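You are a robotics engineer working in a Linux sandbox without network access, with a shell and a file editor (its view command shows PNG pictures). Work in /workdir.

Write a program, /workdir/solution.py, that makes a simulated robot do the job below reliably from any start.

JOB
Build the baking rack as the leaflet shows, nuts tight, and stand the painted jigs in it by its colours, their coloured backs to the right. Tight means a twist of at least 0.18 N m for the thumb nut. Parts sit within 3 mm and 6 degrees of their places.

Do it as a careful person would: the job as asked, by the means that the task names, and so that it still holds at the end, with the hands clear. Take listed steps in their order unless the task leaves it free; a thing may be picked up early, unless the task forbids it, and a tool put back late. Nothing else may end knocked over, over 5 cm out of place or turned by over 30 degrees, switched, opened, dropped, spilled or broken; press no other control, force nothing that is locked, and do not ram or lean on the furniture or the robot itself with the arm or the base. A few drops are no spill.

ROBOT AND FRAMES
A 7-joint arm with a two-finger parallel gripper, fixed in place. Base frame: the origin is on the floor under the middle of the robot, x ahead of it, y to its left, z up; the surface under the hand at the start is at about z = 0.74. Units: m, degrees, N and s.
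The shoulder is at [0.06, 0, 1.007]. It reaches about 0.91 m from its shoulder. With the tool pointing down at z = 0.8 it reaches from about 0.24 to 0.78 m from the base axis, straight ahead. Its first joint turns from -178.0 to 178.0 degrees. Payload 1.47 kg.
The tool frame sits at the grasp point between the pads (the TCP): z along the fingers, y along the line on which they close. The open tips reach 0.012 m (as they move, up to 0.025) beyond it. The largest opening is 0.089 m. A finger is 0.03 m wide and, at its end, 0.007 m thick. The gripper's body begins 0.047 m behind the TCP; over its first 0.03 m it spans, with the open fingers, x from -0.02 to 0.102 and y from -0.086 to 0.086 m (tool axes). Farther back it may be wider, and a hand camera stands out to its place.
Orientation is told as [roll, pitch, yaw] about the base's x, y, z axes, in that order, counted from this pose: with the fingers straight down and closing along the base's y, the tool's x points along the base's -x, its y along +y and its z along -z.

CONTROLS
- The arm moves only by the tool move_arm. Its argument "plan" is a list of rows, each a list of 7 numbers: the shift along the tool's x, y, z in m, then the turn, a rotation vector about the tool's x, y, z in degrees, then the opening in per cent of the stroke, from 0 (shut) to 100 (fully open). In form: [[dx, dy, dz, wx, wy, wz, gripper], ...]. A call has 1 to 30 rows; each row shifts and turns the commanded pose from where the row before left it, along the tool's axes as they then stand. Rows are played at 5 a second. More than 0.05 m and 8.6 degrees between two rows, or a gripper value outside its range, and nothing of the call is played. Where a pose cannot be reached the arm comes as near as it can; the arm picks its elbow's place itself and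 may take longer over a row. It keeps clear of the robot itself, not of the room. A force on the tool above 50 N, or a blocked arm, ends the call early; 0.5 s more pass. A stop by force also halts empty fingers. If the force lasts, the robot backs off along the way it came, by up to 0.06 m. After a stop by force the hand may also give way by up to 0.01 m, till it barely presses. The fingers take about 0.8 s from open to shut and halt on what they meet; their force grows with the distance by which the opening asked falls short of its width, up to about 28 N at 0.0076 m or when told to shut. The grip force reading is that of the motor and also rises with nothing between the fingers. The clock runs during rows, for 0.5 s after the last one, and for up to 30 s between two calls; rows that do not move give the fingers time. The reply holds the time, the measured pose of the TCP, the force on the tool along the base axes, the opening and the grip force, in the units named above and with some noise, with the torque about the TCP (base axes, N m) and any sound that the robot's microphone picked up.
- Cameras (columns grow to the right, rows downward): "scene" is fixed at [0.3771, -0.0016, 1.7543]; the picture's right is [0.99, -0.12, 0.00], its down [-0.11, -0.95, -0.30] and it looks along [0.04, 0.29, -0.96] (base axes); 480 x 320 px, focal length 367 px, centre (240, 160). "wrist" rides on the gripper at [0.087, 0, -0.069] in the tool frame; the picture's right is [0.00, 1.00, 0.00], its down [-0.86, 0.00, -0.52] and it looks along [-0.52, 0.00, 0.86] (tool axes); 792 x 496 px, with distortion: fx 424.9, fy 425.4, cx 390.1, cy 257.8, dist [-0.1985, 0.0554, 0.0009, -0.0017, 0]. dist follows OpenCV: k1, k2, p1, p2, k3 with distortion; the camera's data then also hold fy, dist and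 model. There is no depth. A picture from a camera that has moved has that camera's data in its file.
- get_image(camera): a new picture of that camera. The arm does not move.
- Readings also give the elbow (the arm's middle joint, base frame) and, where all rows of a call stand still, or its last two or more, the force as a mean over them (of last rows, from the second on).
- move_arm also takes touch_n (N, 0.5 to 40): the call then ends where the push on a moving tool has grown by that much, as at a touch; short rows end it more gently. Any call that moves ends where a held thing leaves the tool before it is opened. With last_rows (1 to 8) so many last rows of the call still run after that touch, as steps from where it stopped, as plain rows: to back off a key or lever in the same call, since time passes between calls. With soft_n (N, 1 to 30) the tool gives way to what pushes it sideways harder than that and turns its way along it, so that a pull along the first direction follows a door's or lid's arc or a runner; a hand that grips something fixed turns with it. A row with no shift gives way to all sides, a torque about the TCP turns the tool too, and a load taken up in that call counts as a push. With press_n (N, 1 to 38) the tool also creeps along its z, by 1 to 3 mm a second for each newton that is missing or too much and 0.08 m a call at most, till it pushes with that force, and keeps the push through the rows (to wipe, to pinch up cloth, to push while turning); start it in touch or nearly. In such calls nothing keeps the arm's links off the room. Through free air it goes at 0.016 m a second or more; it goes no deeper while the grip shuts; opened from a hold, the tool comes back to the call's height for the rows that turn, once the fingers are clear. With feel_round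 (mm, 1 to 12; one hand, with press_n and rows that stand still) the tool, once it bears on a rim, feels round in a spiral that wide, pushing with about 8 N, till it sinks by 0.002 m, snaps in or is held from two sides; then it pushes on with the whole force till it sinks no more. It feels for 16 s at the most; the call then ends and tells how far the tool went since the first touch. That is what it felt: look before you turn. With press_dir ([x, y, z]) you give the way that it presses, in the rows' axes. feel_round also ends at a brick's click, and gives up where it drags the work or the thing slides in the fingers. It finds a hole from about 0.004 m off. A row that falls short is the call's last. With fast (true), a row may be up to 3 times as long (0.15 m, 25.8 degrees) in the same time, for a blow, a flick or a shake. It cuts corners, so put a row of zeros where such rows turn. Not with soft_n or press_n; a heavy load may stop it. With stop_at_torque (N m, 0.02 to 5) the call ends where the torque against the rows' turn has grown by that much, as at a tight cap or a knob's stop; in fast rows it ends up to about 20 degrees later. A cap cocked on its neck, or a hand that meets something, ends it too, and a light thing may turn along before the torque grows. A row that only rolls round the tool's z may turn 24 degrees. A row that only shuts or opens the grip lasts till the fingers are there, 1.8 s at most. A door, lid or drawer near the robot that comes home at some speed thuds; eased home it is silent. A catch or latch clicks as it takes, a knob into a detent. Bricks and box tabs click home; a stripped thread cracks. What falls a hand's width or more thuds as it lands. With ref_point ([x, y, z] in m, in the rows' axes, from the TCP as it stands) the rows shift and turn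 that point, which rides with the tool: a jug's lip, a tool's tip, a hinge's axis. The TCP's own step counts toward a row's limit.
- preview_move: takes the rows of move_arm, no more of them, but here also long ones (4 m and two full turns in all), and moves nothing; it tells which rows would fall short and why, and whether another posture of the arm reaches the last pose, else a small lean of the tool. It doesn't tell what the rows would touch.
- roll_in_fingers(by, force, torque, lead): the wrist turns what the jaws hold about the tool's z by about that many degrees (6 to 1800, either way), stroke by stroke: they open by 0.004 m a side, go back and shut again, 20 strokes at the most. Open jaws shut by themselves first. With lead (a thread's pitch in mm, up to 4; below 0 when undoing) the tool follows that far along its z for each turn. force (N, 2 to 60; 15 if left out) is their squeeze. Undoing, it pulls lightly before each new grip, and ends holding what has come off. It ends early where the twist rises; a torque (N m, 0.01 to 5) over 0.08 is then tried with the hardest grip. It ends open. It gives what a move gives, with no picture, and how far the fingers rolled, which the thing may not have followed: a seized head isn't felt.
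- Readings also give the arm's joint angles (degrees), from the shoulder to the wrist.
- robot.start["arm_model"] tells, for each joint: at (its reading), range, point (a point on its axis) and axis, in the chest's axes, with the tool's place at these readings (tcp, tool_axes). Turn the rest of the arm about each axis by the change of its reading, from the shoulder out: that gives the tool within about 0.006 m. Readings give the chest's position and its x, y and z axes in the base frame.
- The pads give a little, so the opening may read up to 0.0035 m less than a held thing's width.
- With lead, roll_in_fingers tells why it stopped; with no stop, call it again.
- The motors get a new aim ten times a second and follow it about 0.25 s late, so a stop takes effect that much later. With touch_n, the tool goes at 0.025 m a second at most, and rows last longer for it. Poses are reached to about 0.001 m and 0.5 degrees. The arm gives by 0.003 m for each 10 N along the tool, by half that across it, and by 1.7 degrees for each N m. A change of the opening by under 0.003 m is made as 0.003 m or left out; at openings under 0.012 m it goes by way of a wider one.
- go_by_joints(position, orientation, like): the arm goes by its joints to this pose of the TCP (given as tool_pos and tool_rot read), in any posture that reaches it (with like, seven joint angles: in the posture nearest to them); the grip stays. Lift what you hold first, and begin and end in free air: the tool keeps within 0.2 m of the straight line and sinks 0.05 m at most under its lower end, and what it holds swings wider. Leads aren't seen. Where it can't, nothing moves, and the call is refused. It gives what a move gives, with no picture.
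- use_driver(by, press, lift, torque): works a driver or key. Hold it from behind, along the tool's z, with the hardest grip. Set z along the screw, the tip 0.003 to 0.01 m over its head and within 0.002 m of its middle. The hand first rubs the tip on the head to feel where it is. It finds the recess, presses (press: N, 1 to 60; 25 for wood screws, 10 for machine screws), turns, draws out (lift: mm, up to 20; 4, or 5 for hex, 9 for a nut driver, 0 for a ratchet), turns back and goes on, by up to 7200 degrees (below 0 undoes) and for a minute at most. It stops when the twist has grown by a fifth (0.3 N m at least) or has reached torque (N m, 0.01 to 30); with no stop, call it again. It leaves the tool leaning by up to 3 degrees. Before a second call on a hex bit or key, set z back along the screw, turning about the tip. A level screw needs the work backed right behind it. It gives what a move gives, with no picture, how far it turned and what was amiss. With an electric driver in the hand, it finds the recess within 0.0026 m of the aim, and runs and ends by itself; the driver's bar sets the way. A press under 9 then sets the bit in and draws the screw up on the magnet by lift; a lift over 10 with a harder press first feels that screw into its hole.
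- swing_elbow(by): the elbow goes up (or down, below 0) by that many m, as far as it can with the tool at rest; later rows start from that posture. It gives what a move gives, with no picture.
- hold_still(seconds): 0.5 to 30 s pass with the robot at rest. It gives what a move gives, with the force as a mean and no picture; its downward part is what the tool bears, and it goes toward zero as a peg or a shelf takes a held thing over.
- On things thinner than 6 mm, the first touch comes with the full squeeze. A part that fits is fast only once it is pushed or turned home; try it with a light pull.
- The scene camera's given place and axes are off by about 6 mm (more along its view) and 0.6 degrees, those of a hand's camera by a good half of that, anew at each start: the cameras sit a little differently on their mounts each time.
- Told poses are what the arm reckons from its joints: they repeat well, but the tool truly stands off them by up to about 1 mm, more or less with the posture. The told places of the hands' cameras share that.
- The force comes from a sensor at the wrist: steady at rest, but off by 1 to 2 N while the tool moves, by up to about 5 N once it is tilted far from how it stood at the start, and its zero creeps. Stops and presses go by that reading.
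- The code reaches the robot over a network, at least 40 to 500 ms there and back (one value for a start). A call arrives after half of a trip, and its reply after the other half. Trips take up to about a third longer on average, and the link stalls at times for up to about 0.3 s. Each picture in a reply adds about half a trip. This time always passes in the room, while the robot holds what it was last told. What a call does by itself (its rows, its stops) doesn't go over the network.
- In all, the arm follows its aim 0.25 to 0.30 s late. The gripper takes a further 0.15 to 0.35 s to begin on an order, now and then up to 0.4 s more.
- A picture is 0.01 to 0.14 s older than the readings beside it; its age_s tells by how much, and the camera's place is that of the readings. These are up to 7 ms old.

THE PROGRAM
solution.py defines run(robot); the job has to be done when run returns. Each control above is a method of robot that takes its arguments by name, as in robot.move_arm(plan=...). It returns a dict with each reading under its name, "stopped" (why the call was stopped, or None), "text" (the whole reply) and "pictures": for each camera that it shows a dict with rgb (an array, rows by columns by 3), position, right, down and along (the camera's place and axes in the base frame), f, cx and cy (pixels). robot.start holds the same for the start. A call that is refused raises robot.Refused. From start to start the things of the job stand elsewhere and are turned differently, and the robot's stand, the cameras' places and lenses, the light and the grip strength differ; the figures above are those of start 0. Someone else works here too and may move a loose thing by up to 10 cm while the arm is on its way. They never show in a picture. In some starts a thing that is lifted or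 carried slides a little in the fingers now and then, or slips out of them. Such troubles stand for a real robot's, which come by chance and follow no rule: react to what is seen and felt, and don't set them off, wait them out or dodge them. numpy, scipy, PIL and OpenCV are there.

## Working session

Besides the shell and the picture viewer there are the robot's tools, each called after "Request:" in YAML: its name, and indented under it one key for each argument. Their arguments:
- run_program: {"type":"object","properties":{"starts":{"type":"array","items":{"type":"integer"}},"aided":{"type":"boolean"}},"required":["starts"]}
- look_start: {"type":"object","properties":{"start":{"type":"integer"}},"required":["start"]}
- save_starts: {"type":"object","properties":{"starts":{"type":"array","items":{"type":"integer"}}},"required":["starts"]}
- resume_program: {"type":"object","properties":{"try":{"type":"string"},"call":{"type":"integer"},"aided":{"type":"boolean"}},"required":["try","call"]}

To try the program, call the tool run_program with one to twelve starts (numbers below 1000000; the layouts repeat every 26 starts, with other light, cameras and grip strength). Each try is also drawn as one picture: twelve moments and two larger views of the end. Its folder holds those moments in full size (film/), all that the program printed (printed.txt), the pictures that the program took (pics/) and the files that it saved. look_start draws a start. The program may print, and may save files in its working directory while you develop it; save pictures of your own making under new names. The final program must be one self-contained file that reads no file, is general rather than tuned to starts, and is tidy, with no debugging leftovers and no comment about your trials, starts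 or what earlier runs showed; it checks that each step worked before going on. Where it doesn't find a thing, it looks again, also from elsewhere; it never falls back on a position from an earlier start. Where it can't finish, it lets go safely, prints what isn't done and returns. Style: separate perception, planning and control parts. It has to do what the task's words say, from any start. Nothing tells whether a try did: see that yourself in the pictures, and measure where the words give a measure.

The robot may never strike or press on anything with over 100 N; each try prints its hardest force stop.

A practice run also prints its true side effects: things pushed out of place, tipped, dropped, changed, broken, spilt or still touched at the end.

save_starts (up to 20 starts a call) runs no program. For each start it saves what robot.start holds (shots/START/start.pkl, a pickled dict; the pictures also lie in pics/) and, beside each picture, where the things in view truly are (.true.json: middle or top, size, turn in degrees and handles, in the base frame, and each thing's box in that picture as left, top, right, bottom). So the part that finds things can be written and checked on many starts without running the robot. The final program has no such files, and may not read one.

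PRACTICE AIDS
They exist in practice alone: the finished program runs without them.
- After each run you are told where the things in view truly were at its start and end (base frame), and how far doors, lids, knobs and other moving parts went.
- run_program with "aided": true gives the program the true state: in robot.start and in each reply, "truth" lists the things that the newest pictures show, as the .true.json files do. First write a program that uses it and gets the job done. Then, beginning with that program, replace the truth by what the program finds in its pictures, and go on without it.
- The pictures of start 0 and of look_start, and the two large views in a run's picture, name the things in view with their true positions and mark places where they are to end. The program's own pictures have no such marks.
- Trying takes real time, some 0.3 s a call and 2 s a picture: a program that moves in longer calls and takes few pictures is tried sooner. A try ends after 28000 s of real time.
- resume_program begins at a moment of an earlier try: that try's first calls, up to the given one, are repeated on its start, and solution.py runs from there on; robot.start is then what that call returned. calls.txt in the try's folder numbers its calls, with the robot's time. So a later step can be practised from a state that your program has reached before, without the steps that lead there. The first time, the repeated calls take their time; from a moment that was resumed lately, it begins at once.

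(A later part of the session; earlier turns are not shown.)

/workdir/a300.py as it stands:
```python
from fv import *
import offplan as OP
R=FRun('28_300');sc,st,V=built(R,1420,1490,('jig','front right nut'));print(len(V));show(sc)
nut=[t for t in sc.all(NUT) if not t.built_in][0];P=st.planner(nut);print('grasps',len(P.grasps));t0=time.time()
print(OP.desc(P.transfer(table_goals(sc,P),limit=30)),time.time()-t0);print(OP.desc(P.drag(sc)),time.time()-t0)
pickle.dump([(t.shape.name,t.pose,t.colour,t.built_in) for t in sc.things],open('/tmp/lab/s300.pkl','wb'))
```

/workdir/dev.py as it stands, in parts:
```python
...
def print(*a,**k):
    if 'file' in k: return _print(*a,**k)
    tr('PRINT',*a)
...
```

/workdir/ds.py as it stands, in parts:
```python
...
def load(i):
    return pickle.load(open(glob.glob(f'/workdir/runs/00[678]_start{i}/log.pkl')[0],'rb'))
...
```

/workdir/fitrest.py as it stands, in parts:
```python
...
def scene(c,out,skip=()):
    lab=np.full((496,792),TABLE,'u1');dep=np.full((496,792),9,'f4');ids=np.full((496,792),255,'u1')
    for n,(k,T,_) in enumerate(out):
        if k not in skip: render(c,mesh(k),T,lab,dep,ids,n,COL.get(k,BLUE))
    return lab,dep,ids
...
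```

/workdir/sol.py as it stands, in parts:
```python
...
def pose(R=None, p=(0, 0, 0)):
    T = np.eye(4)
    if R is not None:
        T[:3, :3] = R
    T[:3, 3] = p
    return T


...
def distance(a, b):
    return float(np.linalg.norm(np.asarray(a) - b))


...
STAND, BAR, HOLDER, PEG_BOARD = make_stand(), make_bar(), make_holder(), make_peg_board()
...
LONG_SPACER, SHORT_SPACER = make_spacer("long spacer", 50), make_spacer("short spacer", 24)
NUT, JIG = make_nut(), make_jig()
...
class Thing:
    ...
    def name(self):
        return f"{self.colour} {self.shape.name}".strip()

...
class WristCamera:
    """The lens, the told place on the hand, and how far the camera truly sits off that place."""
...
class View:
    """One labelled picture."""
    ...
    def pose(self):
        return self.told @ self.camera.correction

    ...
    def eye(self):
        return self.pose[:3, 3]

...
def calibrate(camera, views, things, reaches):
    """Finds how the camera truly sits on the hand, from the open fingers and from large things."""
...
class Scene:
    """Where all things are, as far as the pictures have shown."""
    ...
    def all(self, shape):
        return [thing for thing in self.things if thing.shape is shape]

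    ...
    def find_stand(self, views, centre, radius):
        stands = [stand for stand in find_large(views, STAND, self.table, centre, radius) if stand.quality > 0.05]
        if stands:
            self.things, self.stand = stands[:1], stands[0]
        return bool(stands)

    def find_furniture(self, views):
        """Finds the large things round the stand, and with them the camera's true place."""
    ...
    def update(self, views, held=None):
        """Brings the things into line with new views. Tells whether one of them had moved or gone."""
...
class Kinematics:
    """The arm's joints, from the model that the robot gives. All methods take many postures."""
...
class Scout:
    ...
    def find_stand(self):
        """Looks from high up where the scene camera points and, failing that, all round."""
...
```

```bash
cd /workdir; sed -n 50,80p fv.py; sed -n 1,128p src/65_looking.py; cat build.py; python -c "
import json,glob;print(json.load(open(glob.glob('shots/300/pics/*scene.true.json')[0]))[:2] if isinstance(json.load(open(glob.glob('shots/300/pics/*scene.true.json')[0])),list) else str(json.load(open(glob.glob('shots/300/pics/*scene.true.json')[0])))[:700])"
```

```text
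def built(R,t0,t1,skip=()):
    sc,kin=survey(R);steps=leaflet_steps();sc.things=[t for t in sc.things if t.shape is not BAR];V=[view(R,n) for n in R.ids[1:] if t0<=R.t[n]<=t1]
    for p in itertools.chain(*steps):
        if not any(k in p.name for k in skip): p.part=Thing(p.shape,sc.stand.pose@p.pose,p.colour);p.part.built_in=True;sc.things.append(p.part)
    sc.update(V);return sc,Strategy(kin,sc,steps),V
def show(sc):
    for t in sc.things:
        if not t.built_in: print(t.name,(apply(inverse(sc.stand.pose),t.centre)*1e3).round().tolist(),'tilt %.0f q%.2f'%(angle_between(t.pose[:3,2],Z),t.quality),(sc.stand.pose[:3,:3].T@t.pose[:3,2]).round(2))
# ======================================================================================
# Control: travelling and looking
# ======================================================================================

class Scout:
    """Takes the hand about above the things, and keeps the scene up to date with its camera."""

    def __init__(self, robot):
        self.robot, self.arm = robot, Arm(robot)
        self.camera = WristCamera(robot.start)
        self.scene = Scene(self.camera, self.arm.kinematics.shoulder)
        self.held, self.hold = None, None         # the part in the fingers, the tool's pose in its frame

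    def picture(self):
        return View(self.camera, self.robot.get_image(camera="wrist")["pictures"]["wrist"])

    def reach(self):
        return Reach(self.arm.kinematics, self.scene.others(self.held), self.scene.table)

    def hand(self):
        width = round(self.arm.width, 3)
        hand = hand_between(width, width)
        return hand.holding(apply(inverse(self.hold), self.held.shape.skin)) if self.held else hand

    def rise(self):
        """Goes straight up to the travel height."""
        lack = self.scene.table + TRAVEL_HEIGHT - self.hand().lowest(self.arm.aim)
        if lack > 2 * MM:
            self.arm.move(shifted(self.arm.aim, lack * Z))

    def swing(self, posture, tool, splits=3):
        """Goes to a posture by the joints: in one go, else in parts, else by rows along the same way."""
        arm = self.arm
        try:
            arm.swing(posture, tool)
        except NoWay:
            middle = (arm.posture + posture) / 2
            if splits:
                self.swing(middle, arm.kinematics.tool_at(middle), splits - 1)
                self.swing(posture, tool, splits - 1)
            else:
                arm.move(arm.kinematics.tool_at(middle), tool, step=0.015)
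        if arm.stopped:
            raise Trouble(f"stopped on the way ({arm.stopped})")

    def travel(self, station, reach):
        arm = self.arm
        way = reach.route(arm.posture, station.posture, self.hand(), 0.03 if self.held else 1)
        if way:
            for posture in way[:-1]:
                self.swing(posture, arm.kinematics.tool_at(posture))
            self.swing(station.posture, station.above)
        if (not way or distance(arm.tool[:3, 3], station.above[:3, 3]) > 5 * MM
                or turn_between(arm.tool, station.above) > 3):
            arm.kinematics.refused.append(station.posture)
            raise NoWay("there is no clear way for the arm")

    def views_of(self, target, count=2, span=0.2, headroom=TRAVEL_HEIGHT, earlier=(), near_side=False):
        """Pictures of the target from sides that differ from each other and from the earlier ones."""
        if self.arm.opening < FULL_OPENING:
            self.arm.set_opening(FULL_OPENING)
        reach, views = self.reach(), list(earlier)
        blocks = Blocks(thing for thing in self.scene.things if distance(thing.centre, target) > 0.03)
        options = []
        for farther in (0, 0.08, 0.16):
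            if len(options) < count:
                options += reach.viewpoints(self.camera.mount, target, span + farther, headroom, blocks)
        if near_side:
            outward = unit((target - self.arm.kinematics.shoulder) * (1, 1, 0))
            options = [(back, station) for back, station in options if back @ outward < 0.2]

        def cost(option):
            back, station = option
            apart = min((angle_between(back, view.eye - target) for view in views), default=90)
            return station.cost + np.abs(station.posture - self.arm.posture).max() / 100 + max(0, 38 - apart) / 6

        while options and len(views) < len(earlier) + count:
            options.sort(key=cost)
            _, station = options.pop(0)
            try:
                self.travel(station, reach)
            except NoWay:
                continue
            views.append(self.picture())
        return views

    def look_at(self, target, count=2, span=0.2, earlier=()):
        self.scene.update(self.views_of(target, count, span, earlier=earlier))

    def spot(self, across, away):
        """A point on the table, from the stand along its edges: to the right and away from the robot."""
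        stand = self.scene.stand.pose
        side = np.sign(stand[:3, 1] @ (stand[:3, 3] - self.arm.kinematics.shoulder))
        return apply(stand, (side * across, side * away, 0))

    def high_views(self, targets):
        return [view for target in targets for view in self.views_of(target, 2, 0.4, 0.29, near_side=True)]

    def find_stand(self):
        """Looks from high up where the scene camera points and, failing that, all round."""
        overview, shoulder = self.robot.start["pictures"]["scene"], self.arm.kinematics.shoulder
        eye, along = np.array(overview["position"]), np.array(overview["along"])
        aim = eye + along * (self.scene.table - eye[2]) / along[2]
        for turn in (0, 30, -30, 65, -65, 100, -100):
            target = shoulder + rot(Z, turn) @ (aim - shoulder)
            views = self.high_views([target])
            calibrate(self.camera, views, [], (30, 20, 12, 6, 3))
            if self.scene.find_stand(views, target, 0.27):
                return views
        raise Trouble("the stand was not found")

    def first_survey(self):
        views = self.find_stand()
        views += self.high_views([self.spot(-0.15, 0.02), self.spot(0.33, 0.02)])
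        self.scene.find_furniture(views)
        views += self.sweep(0.0, 1)
        self.scene.find_furniture(views)
        self.scene.update(views)

    def sweep(self, offset, count):
        """Pictures of the whole work area."""
        across = np.linspace(-0.26, 0.29, 6) + offset
        spots = [(x, -0.15 + offset) for x in across] + [(x, 0.05 + offset) for x in across[::-1]]
        views = []
        for spot in spots:
            last = views[-1:]
            views += self.views_of(self.spot(*spot), count, 0.27, earlier=last)[len(last):]
        return views
import glob,pickle,base64,numpy as np,sys,os,textwrap
ORDER=['c0','d1','c1','d2','c2','d3','c3','d4','c4','u3','e3','u2','e2','u1','e1','u0','s0','o']
def weights(path):
    P=pickle.load(open(path,'rb'));b=b''
    for k in ORDER:
        w=P[k];s=(np.abs(w).max(0)/127).clip(1e-4).astype('<f2');q=np.clip(np.round(w/s.astype('f4')),-127,127).astype('i1');b+=q.tobytes()+s.tobytes()+P[k+'b'].astype('<f2').tobytes()
    t=base64.b85encode(b).decode()
    return '# '+'='*86+'\n# The weights of the pixel labeller: per layer, 8-bit steps, then 16-bit scales and biases\n# '+'='*86+'\n\nLABELLER_WEIGHTS = """\n'+'\n'.join(t[i:i+100] for i in range(0,len(t),100))+'\n"""\n'
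def source():
    net=open('/workdir/NET').read().strip()
    return '\n\n\n'.join(open(f).read().strip('\n') for f in sorted(glob.glob('/workdir/src/*.py')))+'\n\n\n'+weights('/workdir/'+net)
if __name__=='__main__':
    s=source();open('/workdir/sol.py','w').write(s)
    if len(sys.argv)>1: open('/workdir/solution.py','w').write(s+('' if sys.argv[1]=='final' else ''.join('\n'+open('/workdir/'+f).read() for f in sys.argv[1:])))
{'time_s': 0.0, 'things': [{'name': 'baking stand', 'centre': [0.59, 0.216, 0.779], 'size': [0.25, 0.125, 0.078], 'yaw': -45.0, 'tilt': 0, 'foot_top_z': [0.74, 0.818], 'box': [233, 96, 340, 190]}, {'name': 'slotted bar', 'centre': [0.488, 0.104, 0.754], 'size': [0.236, 0.018, 0.028], 'yaw': -54.0, 'tilt': 0, 'foot_top_z': [0.74, 0.768], 'box': [217, 150, 288, 225]}, {'name': 'short spacer', 'centre': [0.791, -0.023, 0.752], 'size': [0.015, 0.015, 0.024], 'yaw': -94.0, 'tilt': 0, 'foot_top_z': [0.74, 0.764], 'box': [379, 222, 388, 230]}, {'name': 'short spacer', 'centre': [0.599, 0.014, 0.752], 'size': [0.015, 0.015, 0.024], 'yaw': -145.0, 'tilt': 0, 'foot_top_z': [0.74, 0.764], 'box': [298, 
```

```bash
cd /workdir; cp sol.py sol7.py; cp runs/028_start300/solution.py sol6.py; cat > reg.py <<'E'
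import sys,json,glob,importlib,time,pickle,os,numpy as np
from PIL import Image
S=importlib.import_module(sys.argv[1]);globals().update({k:v for k,v in vars(S).items() if not k.startswith('__')})
for s in sys.argv[2:]:
    d=f'runs/028_start{s}';start=pickle.load(open(f'shots/{s}/start.pkl','rb'));cam=WristCamera(start);kin=Kinematics(start);sc=Scene(cam,kin.shoulder)
    ids=sorted(int(os.path.basename(f).split('_')[0]) for f in glob.glob(d+'/pics/*_wrist.json'))[1:19]
    V=[View(cam,dict(json.load(open(f'{d}/pics/{n:03d}_wrist.json')),rgb=np.array(Image.open(f'{d}/pics/{n:03d}_wrist.png').convert('RGB')))) for n in ids]
    o=start['pictures']['scene'];eye,al=np.array(o['position']),np.array(o['along']);aim=eye+al*(.74-eye[2])/al[2]
    calibrate(cam,V[:2],[],(30,20,12,6,3));assert sc.find_stand(V[:2],aim,.27);sc.find_furniture(V[:6]);sc.find_furniture(V);sc.update(V)
    T=json.load(open(glob.glob(f'shots/{s}/pics/*scene.true.json')[0]))['things'];out=[]
    for sh in (STAND,BAR,LONG_SPACER,SHORT_SPACER,NUT,JIG):
        A=sc.all(sh);e=[min(distance(t.pose[:2,3],u['centre'][:2]) for u in T) for t in A]
        out.append('%s %d q%.2f/%.2f e%.1f'%(sh.name[:5],len(A),np.mean([t.quality for t in A]),min(t.quality for t in A),1e3*np.median(e)))
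    print(sys.argv[1],s,'table %.4f'%sc.table,*out,''.join(sorted(t.colour[:2] for t in sc.all(JIG))),sep=' | ',flush=True)
E
(timeout 280 python reg.py sol6 302 303 304 305 306 307 > r6.out 2>&1 &); timeout 280 python reg.py sol7 302 303 304 305 306 307 > r7.out 2>&1; sleep 3; cat r6.out r7.out | sort -k3,3 -s
```

```text
sol6 | 302 | table 0.7400 | stand 1 q0.84/0.84 e1.1 | bar 2 q0.91/0.90 e1.0 | long  2 q0.88/0.88 e0.9 | short 2 q0.88/0.78 e1.4 | nut 4 q0.72/0.62 e70.8 | jig 10 q0.59/0.40 e1.0 | blblbrbrbrbrgrgrpipi
sol7 | 302 | table 0.7400 | stand 1 q0.81/0.81 e1.2 | bar 2 q0.90/0.90 e1.0 | long  2 q0.89/0.86 e0.9 | short 2 q0.87/0.76 e1.4 | nut 4 q0.69/0.56 e70.8 | jig 10 q0.54/0.40 e1.0 | blblbrbrbrbrgrgrpipi
sol6 | 303 | table 0.7411 | stand 1 q0.80/0.80 e0.7 | bar 2 q0.89/0.87 e0.9 | long  2 q0.88/0.86 e0.5 | short 2 q0.91/0.86 e0.6 | nut 4 q0.87/0.85 e121.7 | jig 10 q0.54/0.30 e0.8 | blblbrbrbrbrgrgrpipi
sol7 | 303 | table 0.7411 | stand 1 q0.78/0.78 e0.8 | bar 2 q0.90/0.88 e0.9 | long  2 q0.83/0.83 e0.5 | short 2 q0.86/0.82 e0.6 | nut 4 q0.82/0.77 e121.7 | jig 10 q0.52/0.27 e0.9 | blblbrbrbrbrgrgrpipi
sol6 | 304 | table 0.7398 | stand 1 q0.82/0.82 e0.5 | bar 2 q0.69/0.48 e0.7 | long  2 q0.88/0.81 e0.6 | short 2 q0.87/0.80 e0.5 | nut 4 q0.84/0.76 e71.5 | jig 10 q0.57/0.40 e0.4 | blblbrbrbrbrgrgrpipi
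sol7 | 304 | table 0.7398 | stand 1 q0.79/0.79 e0.5 | bar 2 q0.70/0.51 e0.6 | long  2 q0.88/0.80 e0.7 | short 2 q0.83/0.80 e0.6 | nut 4 q0.75/0.62 e71.5 | jig 10 q0.54/0.35 e0.6 | blblbrbrbrbrgrgrpipi
sol6 | 305 | table 0.7392 | stand 1 q0.78/0.78 e1.3 | bar 2 q0.92/0.89 e1.0 | long  2 q0.62/0.53 e1.1 | short 2 q0.86/0.86 e1.0 | nut 4 q0.87/0.85 e72.1 | jig 10 q0.65/0.51 e1.3 | blblbrbrbrbrgrgrpipi
sol7 | 305 | table 0.7392 | stand 1 q0.74/0.74 e1.4 | bar 2 q0.93/0.90 e1.0 | long  2 q0.64/0.59 e1.1 | short 2 q0.80/0.80 e0.9 | nut 4 q0.80/0.77 e72.2 | jig 10 q0.60/0.45 e1.4 | blblbrbrbrbrgrgrpipi
sol6 | 306 | table 0.7394 | stand 1 q0.82/0.82 e0.1 | bar 2 q0.95/0.94 e0.4 | long  2 q0.83/0.81 e0.4 | short 2 q0.89/0.84 e0.4 | nut 4 q0.84/0.77 e97.4 | jig 10 q0.58/0.42 e0.7 | blblbrbrbrbrgrgrpipi
sol7 | 306 | table 0.7394 | stand 1 q0.81/0.81 e0.1 | bar 2 q0.96/0.95 e0.4 | long  2 q0.78/0.76 e0.4 | short 2 q0.84/0.80 e0.4 | nut 4 q0.77/0.73 e97.4 | jig 10 q0.55/0.36 e0.7 | blblbrbrbrbrgrgrpipi
sol6 | 307 | table 0.7399 | stand 1 q0.80/0.80 e0.8 | bar 2 q0.80/0.70 e1.5 | long  2 q0.80/0.72 e0.9 | short 2 q0.80/0.68 e1.1 | nut 4 q0.76/0.71 e122.0 | jig 10 q0.50/0.27 e1.4 | blblbrbrbrbrgrgrpipi
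```

```bash
cd /workdir; pkill -f reg.py; python - <<'E'
import pickle
a,b=pickle.load(open('net6.pkl','rb')),pickle.load(open('net7.pkl','rb'))
pickle.dump({k:(.5*a[k]+.5*b[k]).astype(a[k].dtype) for k in a},open('net67.pkl','wb'))
E
echo net67.pkl > NET; python build.py; cp sol.py sol67.py; (timeout 100 python reg.py sol67 303 304 > r67.out 2>&1 &)
for n in net67 net6; do echo $n.pkl > NET; python build.py; rm -f /tmp/lab/028*npz /tmp/lab/*_survey.pkl; echo $n; timeout 100 python a300b.py | grep -E "^\[\(|^\[\]| 1[56][0-9] q"; done; sleep 15; cat r67.out
```

```text
net67
free [ 1.1  0.2 -1.1] 161 q0.29 seen 370 odd 0.00
free [ 1.1  0.2 -1.3] 161 q0.31 seen 368 odd 0.00
free [ 0.9  0.3 -1.9] 162 q0.31 seen 370 odd 0.00
free [ 0.6  0.3 -2. ] 159 q0.23 seen 369 odd 0.00
[]
free [ 1.   0.5 -0.9] 163 q0.43 seen 723 odd 0.00
free [ 1.   0.6 -1.1] 163 q0.45 seen 725 odd 0.00
free [ 1.   0.6 -1.2] 162 q0.43 seen 722 odd 0.00
free [-0.   0.8 -1.1] 151 q0.10 seen 712 odd 0.00
[('nut', array([0.54405727, 0.15743563, 0.75125482]), np.float64(0.39766483516483514))]
net6
free [ 1.3  0.3 -0.8] 161 q0.14 seen 370 odd 0.00
free [ 1.3  0.3 -0.9] 161 q0.14 seen 370 odd 0.00
free [ 0.7  0.7 -2.5] 165 q0.04 seen 372 odd 0.00
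free [-0.6  0.8 -4.1] 157 q-0.00 seen 368 odd 0.15
[]
free [ 0.8  0.4 -1.2] 165 q0.19 seen 718 odd 0.00
free [ 0.9  0.5 -1.1] 164 q0.21 seen 719 odd 0.00
free [ 1.   0.6 -1.3] 163 q0.20 seen 719 odd 0.00
free [ 0.7  0.4 -1.2] 157 q0.08 seen 720 odd 0.00
[]
sol67 | 303 | table 0.7411 | stand 1 q0.80/0.80 e0.7 | bar 2 q0.89/0.87 e0.9 | long  2 q0.86/0.85 e0.5 | short 2 q0.89/0.86 e0.6 | nut 4 q0.83/0.79 e121.8 | jig 10 q0.53/0.27 e0.9 | blblbrbrbrbrgrgrpipi
```

```bash
cd /workdir; cat r67.out; echo net67.pkl > NET; python build.py final; python unused.py; python -c "import solution"; awk 'length>120' solution.py | wc -l; md5sum solution.py; rm -rf src_029; cp -r src src_029; rm -f /tmp/lab/028*npz /tmp/lab/*_survey.pkl; timeout 60 python a300.py | tail -3; df -h . | tail -1
```

```text
sol67 | 303 | table 0.7411 | stand 1 q0.80/0.80 e0.7 | bar 2 q0.89/0.87 e0.9 | long  2 q0.86/0.85 e0.5 | short 2 q0.89/0.86 e0.6 | nut 4 q0.83/0.79 e121.8 | jig 10 q0.53/0.27 e0.9 | blblbrbrbrbrgrgrpipi
['run']
[]
[]
outline {'up'}
0
8b960da7ee0a5e65d914096660703c16  solution.py
grasps 282
T17>17/11.9 1.8416228294372559
drag36,0/2.7 4.917648792266846
/dev/vda        252G   18G   64G  22% /
```

Request:
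run_program:
  starts: [312,313,314,315,316,317,318,319,320,321,322,323]

```text
start 312: the program ran to its end; ended at 2168 s after 841 calls; force stops 0; side effects: none; picture: runs/031_start312/film.png
truly, at the start (base frame, m): baking stand middle [0.522, 0.269, 0.779], turned -45.0 degrees; slotted bar middle [0.381, 0.115, 0.754], turned -54.0 degrees; short spacer middle [0.53, 0.399, 0.752], turned -160.0 degrees; short spacer middle [0.648, -0.059, 0.752], turned -6.0 degrees; slotted bar middle [0.429, 0.21, 0.754], turned -40.0 degrees; long spacer middle [0.729, 0.097, 0.765], turned -166.0 degrees; long spacer middle [0.695, 0.184, 0.777], turned -134.0 degrees; blue bait fish jig middle [0.372, 0.415, 0.784], turned -45.0 degrees; bronze bait fish jig middle [0.226, 0.31, 0.745], turned 32.0 degrees; pink bait fish jig middle [0.44, 0.424, 0.745], turned 166.0 degrees; bronze bait fish jig middle [0.308, 0.413, 0.784], turned -45.0 degrees; blue bait fish jig middle [0.276, 0.224, 0.745], turned 2.0 degrees; bronze bait fish jig middle [0.482, 0.463, 0.745], turned 38.0 degrees; green bait fish jig middle [0.339, 0.382, 0.784], turned -45.0 degrees; pink bait fish jig middle [0.149, 0.305, 0.745], turned -65.0 degrees; green bait fish jig middle [0.34, 0.446, 0.784], turned -45.0 degrees
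truly, at the end (base frame, m): baking stand middle [0.521, 0.268, 0.779], turned -45.0 degrees; slotted bar middle [0.546, 0.292, 0.794], turned -45.0 degrees; short spacer middle [0.421, 0.318, 0.76], turned -113.0 degrees; short spacer middle [0.569, 0.167, 0.76], turned 68.0 degrees; slotted bar middle [0.495, 0.243, 0.768], turned -45.0 degrees; long spacer middle [0.471, 0.369, 0.773], turned -135.0 degrees; long spacer middle [0.62, 0.218, 0.773], turned -156.0 degrees; blue bait fish jig middle [0.592, 0.248, 0.822], turned -45.0 degrees; bronze bait fish jig middle [0.54, 0.197, 0.796], turned -46.0 degrees; pink bait fish jig middle [0.541, 0.298, 0.822], turned -44.0 degrees; bronze bait fish jig middle [0.516, 0.324, 0.822], turned -46.0 degrees; blue bait fish jig middle [0.491, 0.349, 0.822], turned -44.0 degrees; bronze bait fish jig middle [0.439, 0.299, 0.796], turned -49.0 degrees; green bait fish jig middle [0.515, 0.222, 0.796], turned -46.0 degrees; pink bait fish jig middle [0.489, 0.248, 0.796], turned -46.0 degrees; green bait fish jig middle [0.464, 0.274, 0.796], turned -46.0 degrees
there is no clear way for the arm
there is no clear way for the arm
there is no clear way for the arm
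The rack is built and all jigs stand in it.

start 313: the program ran to its end; ended at 2783 s after 997 calls; force stops 0; side effects: none; picture: runs/031_start313/film.png
truly, at the start (base frame, m): baking stand middle [0.535, 0.382, 0.779], turned -48.0 degrees; slotted bar middle [0.368, 0.198, 0.754], turned -62.0 degrees; short spacer middle [0.74, 0.178, 0.752], turned -114.0 degrees; short spacer middle [0.697, 0.096, 0.752], turned -117.0 degrees; slotted bar middle [0.416, 0.25, 0.754], turned -46.0 degrees; long spacer middle [0.718, 0.119, 0.765], turned -52.0 degrees; long spacer middle [0.469, 0.06, 0.765], turned -98.0 degrees; blue bait fish jig middle [0.372, 0.486, 0.784], turned -45.0 degrees; bronze bait fish jig middle [0.22, 0.4, 0.745], turned 33.0 degrees; pink bait fish jig middle [0.404, 0.518, 0.784], turned -45.0 degrees; bronze bait fish jig middle [0.308, 0.484, 0.784], turned -45.0 degrees; blue bait fish jig middle [0.237, 0.304, 0.745], turned 67.0 degrees; bronze bait fish jig middle [0.354, 0.625, 0.743], turned 85.0 degrees; green bait fish jig middle [0.425, 0.322, 0.745], turned -170.0 degrees; pink bait fish jig middle [0.187, 0.366, 0.745], turned 120.0 degrees; green bait fish jig middle [0.34, 0.517, 0.784], turned -45.0 degrees
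truly, at the end (base frame, m): baking stand middle [0.534, 0.381, 0.779], turned -48.0 degrees; slotted bar middle [0.56, 0.406, 0.794], turned 132.0 degrees; slotted bar middle [0.508, 0.356, 0.768], turned -48.0 degrees; long spacer middle [0.489, 0.484, 0.773], turned 54.0 degrees; long spacer middle [0.632, 0.327, 0.773], turned 15.0 degrees; blue bait fish jig middle [0.507, 0.465, 0.822], turned -49.0 degrees; bronze bait fish jig middle [0.455, 0.416, 0.796], turned -52.0 degrees; pink bait fish jig middle [0.554, 0.411, 0.822], turned -48.0 degrees; bronze bait fish jig middle [0.531, 0.439, 0.822], turned -49.0 degrees; blue bait fish jig middle [0.603, 0.358, 0.822], turned -49.0 degrees; bronze bait fish jig middle [0.551, 0.309, 0.796], turned -46.0 degrees; green bait fish jig middle [0.527, 0.336, 0.796], turned -47.0 degrees; pink bait fish jig middle [0.503, 0.362, 0.796], turned -48.0 degrees; green bait fish jig middle [0.479, 0.389, 0.796], turned -49.0 degrees; bronze bait fish jig middle [0.579, 0.385, 0.822], turned -46.0 degrees; thumb nut middle [0.436, 0.436, 0.789], turned -57.0 degrees
the bronze jig slipped out of the fingers
the blue jig slipped out of the fingers
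the bronze jig would not go into its place
The rack is built and all jigs stand in it.

start 314: the program ran to its end; ended at 2420 s after 871 calls; force stops 0; side effects: none; picture: runs/031_start314/film.png
truly, at the start (base frame, m): baking stand middle [0.517, 0.271, 0.779], turned -43.0 degrees; slotted bar middle [0.4, 0.172, 0.754], turned -42.0 degrees; short spacer middle [0.689, 0.217, 0.747], turned 138.0 degrees; short spacer middle [0.629, 0.158, 0.764], turned 24.0 degrees; slotted bar middle [0.433, 0.221, 0.754], turned -44.0 degrees; long spacer middle [0.776, 0.17, 0.765], turned -14.0 degrees; long spacer middle [0.792, 0.13, 0.765], turned -83.0 degrees; blue bait fish jig middle [0.372, 0.415, 0.784], turned -45.0 degrees; bronze bait fish jig middle [0.275, 0.381, 0.784], turned -45.0 degrees; pink bait fish jig middle [0.449, 0.428, 0.745], turned -3.0 degrees; bronze bait fish jig middle [0.308, 0.413, 0.784], turned -45.0 degrees; blue bait fish jig middle [0.223, 0.279, 0.745], turned 22.0 degrees; bronze bait fish jig middle [0.428, 0.502, 0.745], turned 11.0 degrees; green bait fish jig middle [0.339, 0.382, 0.784], turned -45.0 degrees; pink bait fish jig middle [0.185, 0.324, 0.745], turned 179.0 degrees; green bait fish jig middle [0.322, 0.473, 0.745], turned 152.0 degrees
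truly, at the end (base frame, m): baking stand middle [0.516, 0.27, 0.779], turned -43.0 degrees; slotted bar middle [0.541, 0.296, 0.794], turned -43.0 degrees; slotted bar middle [0.491, 0.244, 0.768], turned -43.0 degrees; long spacer middle [0.464, 0.368, 0.773], turned 26.0 degrees; long spacer middle [0.619, 0.224, 0.773], turned -64.0 degrees; blue bait fish jig middle [0.588, 0.252, 0.822], turned -43.0 degrees; bronze bait fish jig middle [0.538, 0.2, 0.796], turned -44.0 degrees; pink bait fish jig middle [0.535, 0.301, 0.822], turned -43.0 degrees; bronze bait fish jig middle [0.51, 0.326, 0.822], turned -43.0 degrees; blue bait fish jig middle [0.483, 0.35, 0.822], turned -43.0 degrees; bronze bait fish jig middle [0.433, 0.298, 0.796], turned -42.0 degrees; green bait fish jig middle [0.511, 0.223, 0.796], turned -43.0 degrees; pink bait fish jig middle [0.485, 0.247, 0.796], turned -43.0 degrees; green bait fish jig middle [0.459, 0.273, 0.796], turned -43.0 degrees; bronze bait fish jig middle [0.563, 0.277, 0.822], turned -43.0 degrees; thumb nut middle [0.619, 0.224, 0.815], turned -140.0 degrees
The rack is built and all jigs stand in it.

start 315: the program ran to its end; ended at 2267 s after 864 calls; force stops 0; side effects: none; picture: runs/031_start315/film.png
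truly, at the start (base frame, m): baking stand middle [0.515, 0.255, 0.779], turned 140.0 degrees; slotted bar middle [0.389, 0.156, 0.754], turned -45.0 degrees; short spacer middle [0.644, -0.026, 0.752], turned 84.0 degrees; short spacer middle [0.581, -0.062, 0.752], turned 170.0 degrees; slotted bar middle [0.337, 0.149, 0.754], turned -40.0 degrees; long spacer middle [0.555, 0.37, 0.765], turned -158.0 degrees; long spacer middle [0.623, 0.296, 0.765], turned -89.0 degrees; blue bait fish jig middle [0.372, 0.415, 0.784], turned -45.0 degrees; bronze bait fish jig middle [0.23, 0.413, 0.745], turned -47.0 degrees; pink bait fish jig middle [0.451, 0.469, 0.745], turned 18.0 degrees; bronze bait fish jig middle [0.308, 0.413, 0.784], turned -45.0 degrees; blue bait fish jig middle [0.294, 0.26, 0.745], turned -47.0 degrees; bronze bait fish jig middle [0.342, 0.504, 0.745], turned 152.0 degrees; green bait fish jig middle [0.339, 0.382, 0.784], turned -45.0 degrees; pink bait fish jig middle [0.186, 0.301, 0.745], turned 11.0 degrees; green bait fish jig middle [0.34, 0.446, 0.784], turned -45.0 degrees
truly, at the end (base frame, m): baking stand middle [0.514, 0.254, 0.779], turned 140.0 degrees; slotted bar middle [0.49, 0.226, 0.794], turned -40.0 degrees; short spacer middle [0.456, 0.349, 0.76], turned -169.0 degrees; slotted bar middle [0.538, 0.28, 0.768], turned -40.0 degrees; blue bait fish jig middle [0.551, 0.175, 0.822], turned 140.0 degrees; bronze bait fish jig middle [0.598, 0.229, 0.796], turned 140.0 degrees; pink bait fish jig middle [0.543, 0.275, 0.796], turned 137.0 degrees; bronze bait fish jig middle [0.523, 0.198, 0.822], turned 139.0 degrees; blue bait fish jig middle [0.44, 0.267, 0.822], turned 139.0 degrees; bronze bait fish jig middle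 [0.489, 0.322, 0.796], turned 139.0 degrees; green bait fish jig middle [0.57, 0.252, 0.796], turned 139.0 degrees; pink bait fish jig middle [0.496, 0.221, 0.822], turned 141.0 degrees; green bait fish jig middle [0.516, 0.299, 0.796], turned 139.0 degrees; bronze bait fish jig middle [0.469, 0.245, 0.822], turned 140.0 degrees; thumb nut middle [0.572, 0.158, 0.815], turned -4.0 degrees; thumb nut middle [0.618, 0.213, 0.789], turned -140.0 degrees
The rack is built and all jigs stand in it.

start 316: the program ran to its end; ended at 2608 s after 1040 calls; force stops 0; side effects: none; picture: runs/031_start316/film.png
truly, at the start (base frame, m): baking stand middle [0.598, 0.259, 0.779], turned -44.0 degrees; slotted bar middle [0.425, 0.06, 0.754], turned 133.0 degrees; short spacer middle [0.729, -0.09, 0.752], turned 151.0 degrees; short spacer middle [0.662, -0.141, 0.752], turned -92.0 degrees; slotted bar middle [0.526, 0.147, 0.754], turned -52.0 degrees; long spacer middle [0.554, -0.078, 0.765], turned -81.0 degrees; long spacer middle [0.561, -0.015, 0.765], turned 78.0 degrees; blue bait fish jig middle [0.442, 0.344, 0.784], turned -45.0 degrees; pink bait fish jig middle [0.499, 0.428, 0.745], turned 83.0 degrees; bronze bait fish jig middle [0.379, 0.343, 0.784], turned -45.0 degrees; blue bait fish jig middle [0.306, 0.173, 0.745], turned -119.0 degrees; bronze bait fish jig middle [0.49, 0.507, 0.745], turned 80.0 degrees; green bait fish jig middle [0.41, 0.312, 0.784], turned -45.0 degrees; pink bait fish jig middle [0.269, 0.279, 0.747], turned -54.0 degrees; green bait fish jig middle [0.411, 0.375, 0.784], turned -45.0 degrees; bronze bait fish jig middle [0.377, 0.279, 0.784], turned -45.0 degrees
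truly, at the end (base frame, m): baking stand middle [0.597, 0.258, 0.779], turned -44.0 degrees; slotted bar middle [0.621, 0.284, 0.794], turned 136.0 degrees; short spacer middle [0.648, 0.158, 0.76], turned -3.0 degrees; slotted bar middle [0.571, 0.232, 0.768], turned -44.0 degrees; long spacer middle [0.698, 0.21, 0.773], turned 37.0 degrees; long spacer middle [0.545, 0.358, 0.773], turned 23.0 degrees; blue bait fish jig middle [0.669, 0.241, 0.822], turned -43.0 degrees; bronze bait fish jig middle [0.618, 0.188, 0.796], turned -45.0 degrees; pink bait fish jig middle [0.566, 0.238, 0.796], turned -44.0 degrees; bronze bait fish jig middle [0.64, 0.263, 0.822], turned -44.0 degrees; blue bait fish jig middle [0.564, 0.34, 0.822], turned -44.0 degrees; bronze bait fish jig middle [0.514, 0.288, 0.796], turned -44.0 degrees; green bait fish jig middle [0.592, 0.213, 0.796], turned -44.0 degrees; pink bait fish jig middle [0.615, 0.289, 0.822], turned -46.0 degrees; green bait fish jig middle [0.541, 0.264, 0.796], turned -44.0 degrees; bronze bait fish jig middle [0.591, 0.315, 0.822], turned -45.0 degrees
stopped on the way (the held thing left the tool; the commanded pose is now the measured one)
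the bronze jig would not go into its place
the pink jig would not go into its place
The rack is built and all jigs stand in it.

start 317: the program ran to its end; ended at 2349 s after 984 calls; force stops 0; side effects: none; picture: runs/031_start317/film.png
truly, at the start (base frame, m): baking stand middle [0.555, 0.251, 0.779], turned -45.0 degrees; slotted bar middle [0.435, 0.078, 0.754], turned 133.0 degrees; short spacer middle [0.434, 0.008, 0.752], turned -154.0 degrees; short spacer middle [0.641, 0.048, 0.764], turned 88.0 degrees; slotted bar middle [0.47, 0.16, 0.754], turned -45.0 degrees; long spacer middle [0.774, 0.071, 0.765], turned 39.0 degrees; long spacer middle [0.505, 0.068, 0.765], turned 70.0 degrees; blue bait fish jig middle [0.407, 0.379, 0.784], turned -45.0 degrees; bronze bait fish jig middle [0.277, 0.369, 0.745], turned -62.0 degrees; pink bait fish jig middle [0.489, 0.388, 0.745], turned -44.0 degrees; bronze bait fish jig middle [0.343, 0.378, 0.784], turned -45.0 degrees; blue bait fish jig middle [0.241, 0.216, 0.745], turned -153.0 degrees; bronze bait fish jig middle [0.495, 0.541, 0.745], turned -124.0 degrees; green bait fish jig middle [0.374, 0.347, 0.784], turned -45.0 degrees; pink bait fish jig middle [0.247, 0.283, 0.745], turned -136.0 degrees; green bait fish jig middle [0.341, 0.421, 0.745], turned -25.0 degrees
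truly, at the end (base frame, m): baking stand middle [0.555, 0.25, 0.779], turned -45.0 degrees; slotted bar middle [0.58, 0.276, 0.794], turned 135.0 degrees; slotted bar middle [0.529, 0.225, 0.768], turned -45.0 degrees; long spacer middle [0.655, 0.201, 0.773], turned 39.0 degrees; long spacer middle [0.505, 0.35, 0.773], turned 83.0 degrees; blue bait fish jig middle [0.626, 0.231, 0.822], turned -45.0 degrees; bronze bait fish jig middle [0.574, 0.178, 0.796], turned -44.0 degrees; pink bait fish jig middle [0.575, 0.282, 0.822], turned -45.0 degrees; bronze bait fish jig middle [0.601, 0.257, 0.822], turned -45.0 degrees; blue bait fish jig middle [0.524, 0.332, 0.822], turned -45.0 degrees; bronze bait fish jig middle [0.549, 0.307, 0.822], turned -45.0 degrees; green bait fish jig middle [0.55, 0.206, 0.796], turned -45.0 degrees; pink bait fish jig middle [0.522, 0.229, 0.796], turned -45.0 degrees; green bait fish jig middle [0.498, 0.256, 0.796], turned -49.0 degrees; bronze bait fish jig middle [0.473, 0.281, 0.796], turned -44.0 degrees; thumb nut middle [0.454, 0.3, 0.789], turned -9.0 degrees
The rack is built and all jigs stand in it.

start 318: the program ran to its end; ended at 3665 s after 1497 calls; force stops 0; side effects: none; picture: runs/031_start318/film.png
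truly, at the start (base frame, m): baking stand middle [0.592, 0.316, 0.779], turned 137.0 degrees; slotted bar middle [0.443, 0.154, 0.754], turned -63.0 degrees; short spacer middle [0.769, 0.233, 0.752], turned -20.0 degrees; short spacer middle [0.523, 0.238, 0.752], turned -124.0 degrees; slotted bar middle [0.505, 0.195, 0.754], turned -45.0 degrees; long spacer middle [0.722, 0.095, 0.777], turned 139.0 degrees; long spacer middle [0.663, 0.171, 0.765], turned -33.0 degrees; blue bait fish jig middle [0.442, 0.415, 0.785], turned -45.0 degrees; bronze bait fish jig middle [0.346, 0.381, 0.784], turned -45.0 degrees; pink bait fish jig middle [0.548, 0.459, 0.754], turned 13.0 degrees; bronze bait fish jig middle [0.379, 0.413, 0.784], turned -45.0 degrees; blue bait fish jig middle [0.345, 0.317, 0.785], turned -45.0 degrees; bronze bait fish jig middle [0.515, 0.576, 0.745], turned -63.0 degrees; green bait fish jig middle [0.41, 0.382, 0.785], turned -45.0 degrees; pink bait fish jig middle [0.274, 0.365, 0.745], turned 160.0 degrees; green bait fish jig middle [0.411, 0.446, 0.784], turned -45.0 degrees
truly, at the end (base frame, m): baking stand middle [0.538, 0.237, 0.797], turned 106.0 degrees; slotted bar middle [0.443, 0.154, 0.754], turned -63.0 degrees; short spacer middle [0.485, 0.214, 0.787], turned -5.0 degrees; short spacer middle [0.513, 0.115, 0.752], turned -63.0 degrees; slotted bar middle [0.501, 0.19, 0.754], turned -44.0 degrees; long spacer middle [0.556, 0.178, 0.778], turned -67.0 degrees; long spacer middle [0.484, 0.125, 0.747], turned 17.0 degrees; blue bait fish jig middle [0.441, 0.414, 0.784], turned -46.0 degrees; bronze bait fish jig middle [0.346, 0.381, 0.785], turned -45.0 degrees; pink bait fish jig middle [0.542, 0.048,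 0.745], turned -171.0 degrees; bronze bait fish jig middle [0.378, 0.413, 0.785], turned -45.0 degrees; blue bait fish jig middle [0.344, 0.317, 0.785], turned -45.0 degrees; bronze bait fish jig middle [0.515, 0.576, 0.745], turned -63.0 degrees; green bait fish jig middle [0.409, 0.382, 0.785], turned -45.0 degrees; pink bait fish jig middle [0.274, 0.365, 0.745], turned 160.0 degrees; green bait fish jig middle [0.411, 0.446, 0.785], turned -45.0 degrees
the long spacer slipped out of the fingers
the long spacer slipped out of the fingers
the long spacer would not go into its place
the long spacer would not go into its place
the short spacer would not go into its place
something is in the way of the long spacer
the fingers met something beside the long spacer
the fingers met something beside the long spacer
something is in the way of the long spacer
the fingers met something beside the long spacer
something is in the way of the long spacer
the fingers met something beside the long spacer
something is in the way of the long spacer
the fingers met something beside the long spacer
the fingers met something beside the long spacer
something is in the way of the long spacer
the fingers met something beside the long spacer
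something is in the way of the long spacer
something is in the way of the long spacer
the fingers met something beside the long spacer
the fingers met something beside the long spacer
the fingers met something beside the long spacer
the fingers met something beside the long spacer
something is in the way of the long spacer
something is in the way of the long spacer
the fingers met something beside the long spacer
the fingers met something beside the long spacer
something is in the way of the long spacer
something is in the way of the long spacer
the fingers met something beside the long spacer
the fingers met something beside the long spacer
something is in the way of the long spacer
something is in the way of the long spacer
Not done: rear right spacer, rear bar, front bar, rear left nut, rear right nut, front left nut, front right nut, rear jig 1 (blue), rear jig 2 (bronze), rear jig 3 (pink), rear jig 4 (bronze), rear jig 5 (blue), front jig 1 (bronze), front jig 2 (green), front jig 3 (pink), front jig 4 (green), front jig 5 (bronze)

start 319: the program ran to its end; ended at 3829 s after 1720 calls; force stops 0; side effects: none; picture: runs/031_start319/film.png
truly, at the start (base frame, m): baking stand middle [0.626, 0.392, 0.779], turned -45.0 degrees; slotted bar middle [0.443, 0.25, 0.754], turned -47.0 degrees; short spacer middle [0.696, 0.445, 0.752], turned 165.0 degrees; short spacer middle [0.862, 0.22, 0.752], turned 113.0 degrees; slotted bar middle [0.492, 0.301, 0.754], turned -37.0 degrees; long spacer middle [0.643, 0.1, 0.765], turned 31.0 degrees; long spacer middle [0.793, 0.252, 0.777], turned 42.0 degrees; blue bait fish jig middle [0.478, 0.521, 0.784], turned -45.0 degrees; bronze bait fish jig middle [0.333, 0.522, 0.745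], turned 89.0 degrees; pink bait fish jig middle [0.51, 0.553, 0.784], turned -45.0 degrees; bronze bait fish jig middle [0.414, 0.519, 0.784], turned -45.0 degrees; blue bait fish jig middle [0.331, 0.352, 0.745], turned -43.0 degrees; bronze bait fish jig middle [0.491, 0.651, 0.745], turned -37.0 degrees; green bait fish jig middle [0.445, 0.488, 0.784], turned -45.0 degrees; pink bait fish jig middle [0.307, 0.443, 0.745], turned 1.0 degrees; green bait fish jig middle [0.403, 0.553, 0.745], turned -25.0 degrees
truly, at the end (base frame, m): baking stand middle [0.605, 0.375, 0.779], turned -54.0 degrees; slotted bar middle [0.635, 0.396, 0.794], turned 126.0 degrees; slotted bar middle [0.575, 0.354, 0.768], turned -54.0 degrees; long spacer middle [0.572, 0.481, 0.773], turned 57.0 degrees; long spacer middle [0.697, 0.311, 0.773], turned 47.0 degrees; blue bait fish jig middle [0.588, 0.46, 0.822], turned -54.0 degrees; bronze bait fish jig middle [0.614, 0.302, 0.796], turned -54.0 degrees; pink bait fish jig middle [0.632, 0.403, 0.822], turned -53.0 degrees; bronze bait fish jig middle [0.608, 0.43, 0.822], turned -54.0 degrees; blue bait fish jig middle [0.674, 0.344, 0.822], turned -54.0 degrees; bronze bait fish jig middle [0.53, 0.419, 0.796], turned -54.0 degrees; green bait fish jig middle [0.55, 0.389, 0.796], turned -53.0 degrees; pink bait fish jig middle [0.65, 0.288, 0.753], turned -146.0 degrees; green bait fish jig middle [0.592, 0.331, 0.796], turned -54.0 degrees; bronze bait fish jig middle [0.65, 0.372, 0.822], turned -54.0 degrees; thumb nut middle [0.696, 0.31, 0.815], turned -84.0 degrees
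stopped on the way (the held thing left the tool; the commanded pose is now the measured one)
the bronze jig would not go into its place
the pink jig would not go into its place
the fingers did not come to bear on the pink jig
the fingers did not come to bear on the pink jig
the fingers did not come to bear on the pink jig
the fingers did not come to bear on the pink jig
the fingers did not come to bear on the pink jig
the fingers did not come to bear on the pink jig
no move was found for: front jig 3 (pink)
no move was found for: front jig 3 (pink)
no move was found for: front jig 3 (pink)
no move was found for: front jig 3 (pink)
no move was found for: front jig 3 (pink)
no move was found for: front jig 3 (pink)
no move was found for: front jig 3 (pink)
no move was found for: front jig 3 (pink)
no move was found for: front jig 3 (pink)
no move was found for: front jig 3 (pink)
no move was found for: front jig 3 (pink)
Not done: front jig 3 (pink)

start 320: the program ran to its end; ended at 2232 s after 889 calls; force stops 0; side effects: none; picture: runs/031_start320/film.png
truly, at the start (base frame, m): baking stand middle [0.661, 0.286, 0.779], turned -45.0 degrees; slotted bar middle [0.552, 0.159, 0.754], turned -46.0 degrees; short spacer middle [0.532, 0.092, 0.752], turned -48.0 degrees; short spacer middle [0.911, 0.19, 0.752], turned 82.0 degrees; slotted bar middle [0.593, 0.194, 0.754], turned -42.0 degrees; long spacer middle [0.772, 0.308, 0.765], turned -70.0 degrees; long spacer middle [0.874, 0.061, 0.765], turned -34.0 degrees; blue bait fish jig middle [0.513, 0.415, 0.784], turned -45.0 degrees; bronze bait fish jig middle [0.417, 0.381, 0.784], turned -45.0 degrees; pink bait fish jig middle [0.587, 0.448, 0.745], turned 37.0 degrees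; bronze bait fish jig middle [0.43, 0.445, 0.745], turned -59.0 degrees; blue bait fish jig middle [0.367, 0.27, 0.745], turned -133.0 degrees; bronze bait fish jig middle [0.483, 0.529, 0.745], turned 127.0 degrees; green bait fish jig middle [0.48, 0.382, 0.784], turned -45.0 degrees; pink bait fish jig middle [0.347, 0.398, 0.745], turned 71.0 degrees; green bait fish jig middle [0.482, 0.446, 0.784], turned -45.0 degrees
truly, at the end (base frame, m): baking stand middle [0.629, 0.271, 0.779], turned -54.0 degrees; slotted bar middle [0.659, 0.292, 0.794], turned -53.0 degrees; slotted bar middle [0.6, 0.25, 0.768], turned -54.0 degrees; long spacer middle [0.596, 0.378, 0.773], turned -76.0 degrees; long spacer middle [0.722, 0.208, 0.773], turned 5.0 degrees; blue bait fish jig middle [0.697, 0.24, 0.822], turned -54.0 degrees; bronze bait fish jig middle [0.632, 0.327, 0.822], turned -55.0 degrees; pink bait fish jig middle [0.654, 0.298, 0.822], turned -56.0 degrees; bronze bait fish jig middle [0.637, 0.198, 0.796], turned -54.0 degrees; blue bait fish jig middle [0.613, 0.357, 0.822], turned -53.0 degrees; bronze bait fish jig middle [0.552, 0.314, 0.796], turned -53.0 degrees; green bait fish jig middle [0.615, 0.226, 0.796], turned -54.0 degrees; pink bait fish jig middle [0.595, 0.256, 0.796], turned -54.0 degrees; green bait fish jig middle [0.573, 0.285, 0.796], turned -54.0 degrees; bronze bait fish jig middle [0.675, 0.269, 0.822], turned -54.0 degrees; thumb nut middle [0.595, 0.378, 0.815], turned -172.0 degrees
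the nut slipped out of the fingers
The rack is built and all jigs stand in it.

start 321: the program ran to its end; ended at 2768 s after 1159 calls; force stops 0; side effects: none; picture: runs/031_start321/film.png
truly, at the start (base frame, m): baking stand middle [0.661, 0.216, 0.779], turned -45.0 degrees; slotted bar middle [0.535, 0.072, 0.754], turned 143.0 degrees; short spacer middle [0.852, -0.02, 0.747], turned -137.0 degrees; short spacer middle [0.909, 0.001, 0.752], turned -33.0 degrees; slotted bar middle [0.576, 0.137, 0.754], turned -43.0 degrees; long spacer middle [0.926, 0.082, 0.765], turned 45.0 degrees; long spacer middle [0.835, 0.17, 0.765], turned -10.0 degrees; blue bait fish jig middle [0.514, 0.345, 0.784], turned -45.0 degrees; bronze bait fish jig middle [0.381, 0.322, 0.745], turned 148.0 degrees; pink bait fish jig middle [0.591, 0.367, 0.745], turned 1.0 degrees; bronze bait fish jig middle [0.449, 0.343, 0.784], turned -45.0 degrees; blue bait fish jig middle [0.335, 0.163, 0.743], turned -177.0 degrees; bronze bait fish jig middle [0.514, 0.408, 0.784], turned -45.0 degrees; green bait fish jig middle [0.524, 0.317, 0.771], turned -178.0 degrees; pink bait fish jig middle [0.368, 0.243, 0.745], turned 46.0 degrees; green bait fish jig middle [0.482, 0.375, 0.784], turned -45.0 degrees
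truly, at the end (base frame, m): baking stand middle [0.633, 0.207, 0.779], turned -45.0 degrees; slotted bar middle [0.659, 0.233, 0.794], turned 134.0 degrees; slotted bar middle [0.607, 0.182, 0.768], turned -45.0 degrees; long spacer middle [0.734, 0.158, 0.773], turned 64.0 degrees; long spacer middle [0.585, 0.308, 0.773], turned 67.0 degrees; blue bait fish jig middle [0.603, 0.29, 0.822], turned -45.0 degrees; bronze bait fish jig middle [0.55, 0.238, 0.796], turned -47.0 degrees; pink bait fish jig middle [0.602, 0.188, 0.796], turned -45.0 degrees; bronze bait fish jig middle [0.628, 0.264, 0.822], turned -46.0 degrees; blue bait fish jig middle [0.704, 0.187, 0.822], turned -47.0 degrees; bronze bait fish jig middle [0.652, 0.136, 0.796], turned -45.0 degrees; green bait fish jig middle [0.577, 0.214, 0.796], turned -45.0 degrees; pink bait fish jig middle [0.653, 0.238, 0.822], turned -47.0 degrees; green bait fish jig middle [0.627, 0.162, 0.796], turned -46.0 degrees; bronze bait fish jig middle [0.677, 0.211, 0.822], turned -46.0 degrees; thumb nut middle [0.585, 0.308, 0.815], turned 32.0 degrees
the nut would not go into its place
The rack is built and all jigs stand in it.

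start 322: the program ran to its end; ended at 2951 s after 1120 calls; force stops 0; side effects: none; picture: runs/031_start322/film.png
truly, at the start (base frame, m): baking stand middle [0.636, 0.308, 0.779], turned -42.0 degrees; slotted bar middle [0.43, 0.221, 0.754], turned -44.0 degrees; short spacer middle [0.535, 0.061, 0.752], turned 114.0 degrees; slotted bar middle [0.524, 0.223, 0.754], turned -42.0 degrees; long spacer middle [0.821, 0.234, 0.765], turned 49.0 degrees; long spacer middle [0.827, 0.075, 0.765], turned 113.0 degrees; blue bait fish jig middle [0.556, 0.453, 0.746], turned 18.0 degrees; bronze bait fish jig middle [0.349, 0.458, 0.745], turned -117.0 degrees; pink bait fish jig middle [0.609, 0.454, 0.745], turned -119.0 degrees; bronze bait fish jig middle [0.427, 0.5, 0.745], turned -42.0 degrees; blue bait fish jig middle [0.504, 0.404, 0.745], turned 135.0 degrees; bronze bait fish jig middle [0.52, 0.551, 0.745], turned -150.0 degrees; green bait fish jig middle [0.445, 0.418, 0.785], turned -45.0 degrees; pink bait fish jig middle [0.349, 0.384, 0.785], turned -45.0 degrees; green bait fish jig middle [0.46, 0.564, 0.745], turned 103.0 degrees; bronze bait fish jig middle [0.412, 0.385, 0.785], turned -45.0 degrees
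truly, at the end (base frame, m): baking stand middle [0.605, 0.294, 0.779], turned -43.0 degrees; slotted bar middle [0.631, 0.32, 0.794], turned -43.0 degrees; slotted bar middle [0.579, 0.268, 0.768], turned -43.0 degrees; long spacer middle [0.708, 0.249, 0.773], turned -173.0 degrees; long spacer middle [0.553, 0.393, 0.773], turned 157.0 degrees; blue bait fish jig middle [0.677, 0.276, 0.822], turned -43.0 degrees; bronze bait fish jig middle [0.598, 0.35, 0.822], turned -44.0 degrees; pink bait fish jig middle [0.624, 0.325, 0.822], turned -43.0 degrees; bronze bait fish jig middle [0.627, 0.225, 0.796], turned -43.0 degrees; blue bait fish jig middle [0.572, 0.374, 0.822], turned -46.0 degrees; bronze bait fish jig middle [0.522, 0.323, 0.796], turned -43.0 degrees; green bait fish jig middle [0.599, 0.247, 0.796], turned -43.0 degrees; pink bait fish jig middle [0.573, 0.272, 0.796], turned -43.0 degrees; green bait fish jig middle [0.548, 0.298, 0.796], turned -43.0 degrees; bronze bait fish jig middle [0.651, 0.301, 0.822], turned -43.0 degrees; thumb nut middle [0.707, 0.248, 0.815], turned 89.0 degrees
The rack is built and all jigs stand in it.

start 323: the program ran to its end; ended at 2461 s after 979 calls; force stops 0; side effects: none; picture: runs/031_start323/film.png
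truly, at the start (base frame, m): baking stand middle [0.571, 0.399, 0.779], turned -43.0 degrees; slotted bar middle [0.424, 0.276, 0.754], turned -41.0 degrees; short spacer middle [0.753, 0.129, 0.752], turned 87.0 degrees; slotted bar middle [0.47, 0.301, 0.754], turned -45.0 degrees; long spacer middle [0.588, 0.038, 0.765], turned -110.0 degrees; long spacer middle [0.47, 0.163, 0.765], turned -130.0 degrees; blue bait fish jig middle [0.407, 0.521, 0.784], turned -45.0 degrees; bronze bait fish jig middle [0.288, 0.518, 0.745], turned 127.0 degrees; pink bait fish jig middle [0.472, 0.574, 0.745], turned 52.0 degrees; bronze bait fish jig middle [0.343, 0.519, 0.784], turned -45.0 degrees; blue bait fish jig middle [0.256, 0.377, 0.745], turned 58.0 degrees; bronze bait fish jig middle [0.358, 0.604, 0.745], turned 135.0 degrees; green bait fish jig middle [0.374, 0.488, 0.784], turned -45.0 degrees; pink bait fish jig middle [0.225, 0.41, 0.745], turned -114.0 degrees; green bait fish jig middle [0.332, 0.561, 0.745], turned -65.0 degrees; bronze bait fish jig middle [0.395, 0.423, 0.745], turned -178.0 degrees
truly, at the end (base frame, m): baking stand middle [0.559, 0.393, 0.779], turned -44.0 degrees; slotted bar middle [0.583, 0.42, 0.794], turned -44.0 degrees; short spacer middle [0.61, 0.294, 0.76], turned -166.0 degrees; short spacer middle [0.458, 0.441, 0.76], turned 15.0 degrees; slotted bar middle [0.533, 0.367, 0.768], turned -44.0 degrees; long spacer middle [0.66, 0.346, 0.773], turned -68.0 degrees; long spacer middle [0.508, 0.493, 0.773], turned -178.0 degrees; blue bait fish jig middle [0.526, 0.475, 0.822], turned -44.0 degrees; bronze bait fish jig middle [0.475, 0.423, 0.796], turned -45.0 degrees; pink bait fish jig middle [0.578, 0.425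, 0.822], turned -44.0 degrees; bronze bait fish jig middle [0.552, 0.45, 0.822], turned -44.0 degrees; blue bait fish jig middle [0.628, 0.374, 0.822], turned -44.0 degrees; bronze bait fish jig middle [0.603, 0.399, 0.822], turned -44.0 degrees; green bait fish jig middle [0.502, 0.399, 0.796], turned -44.0 degrees; pink bait fish jig middle [0.527, 0.372, 0.796], turned -45.0 degrees; green bait fish jig middle [0.553, 0.347, 0.796], turned -44.0 degrees
The rack is built and all jigs stand in it.
```

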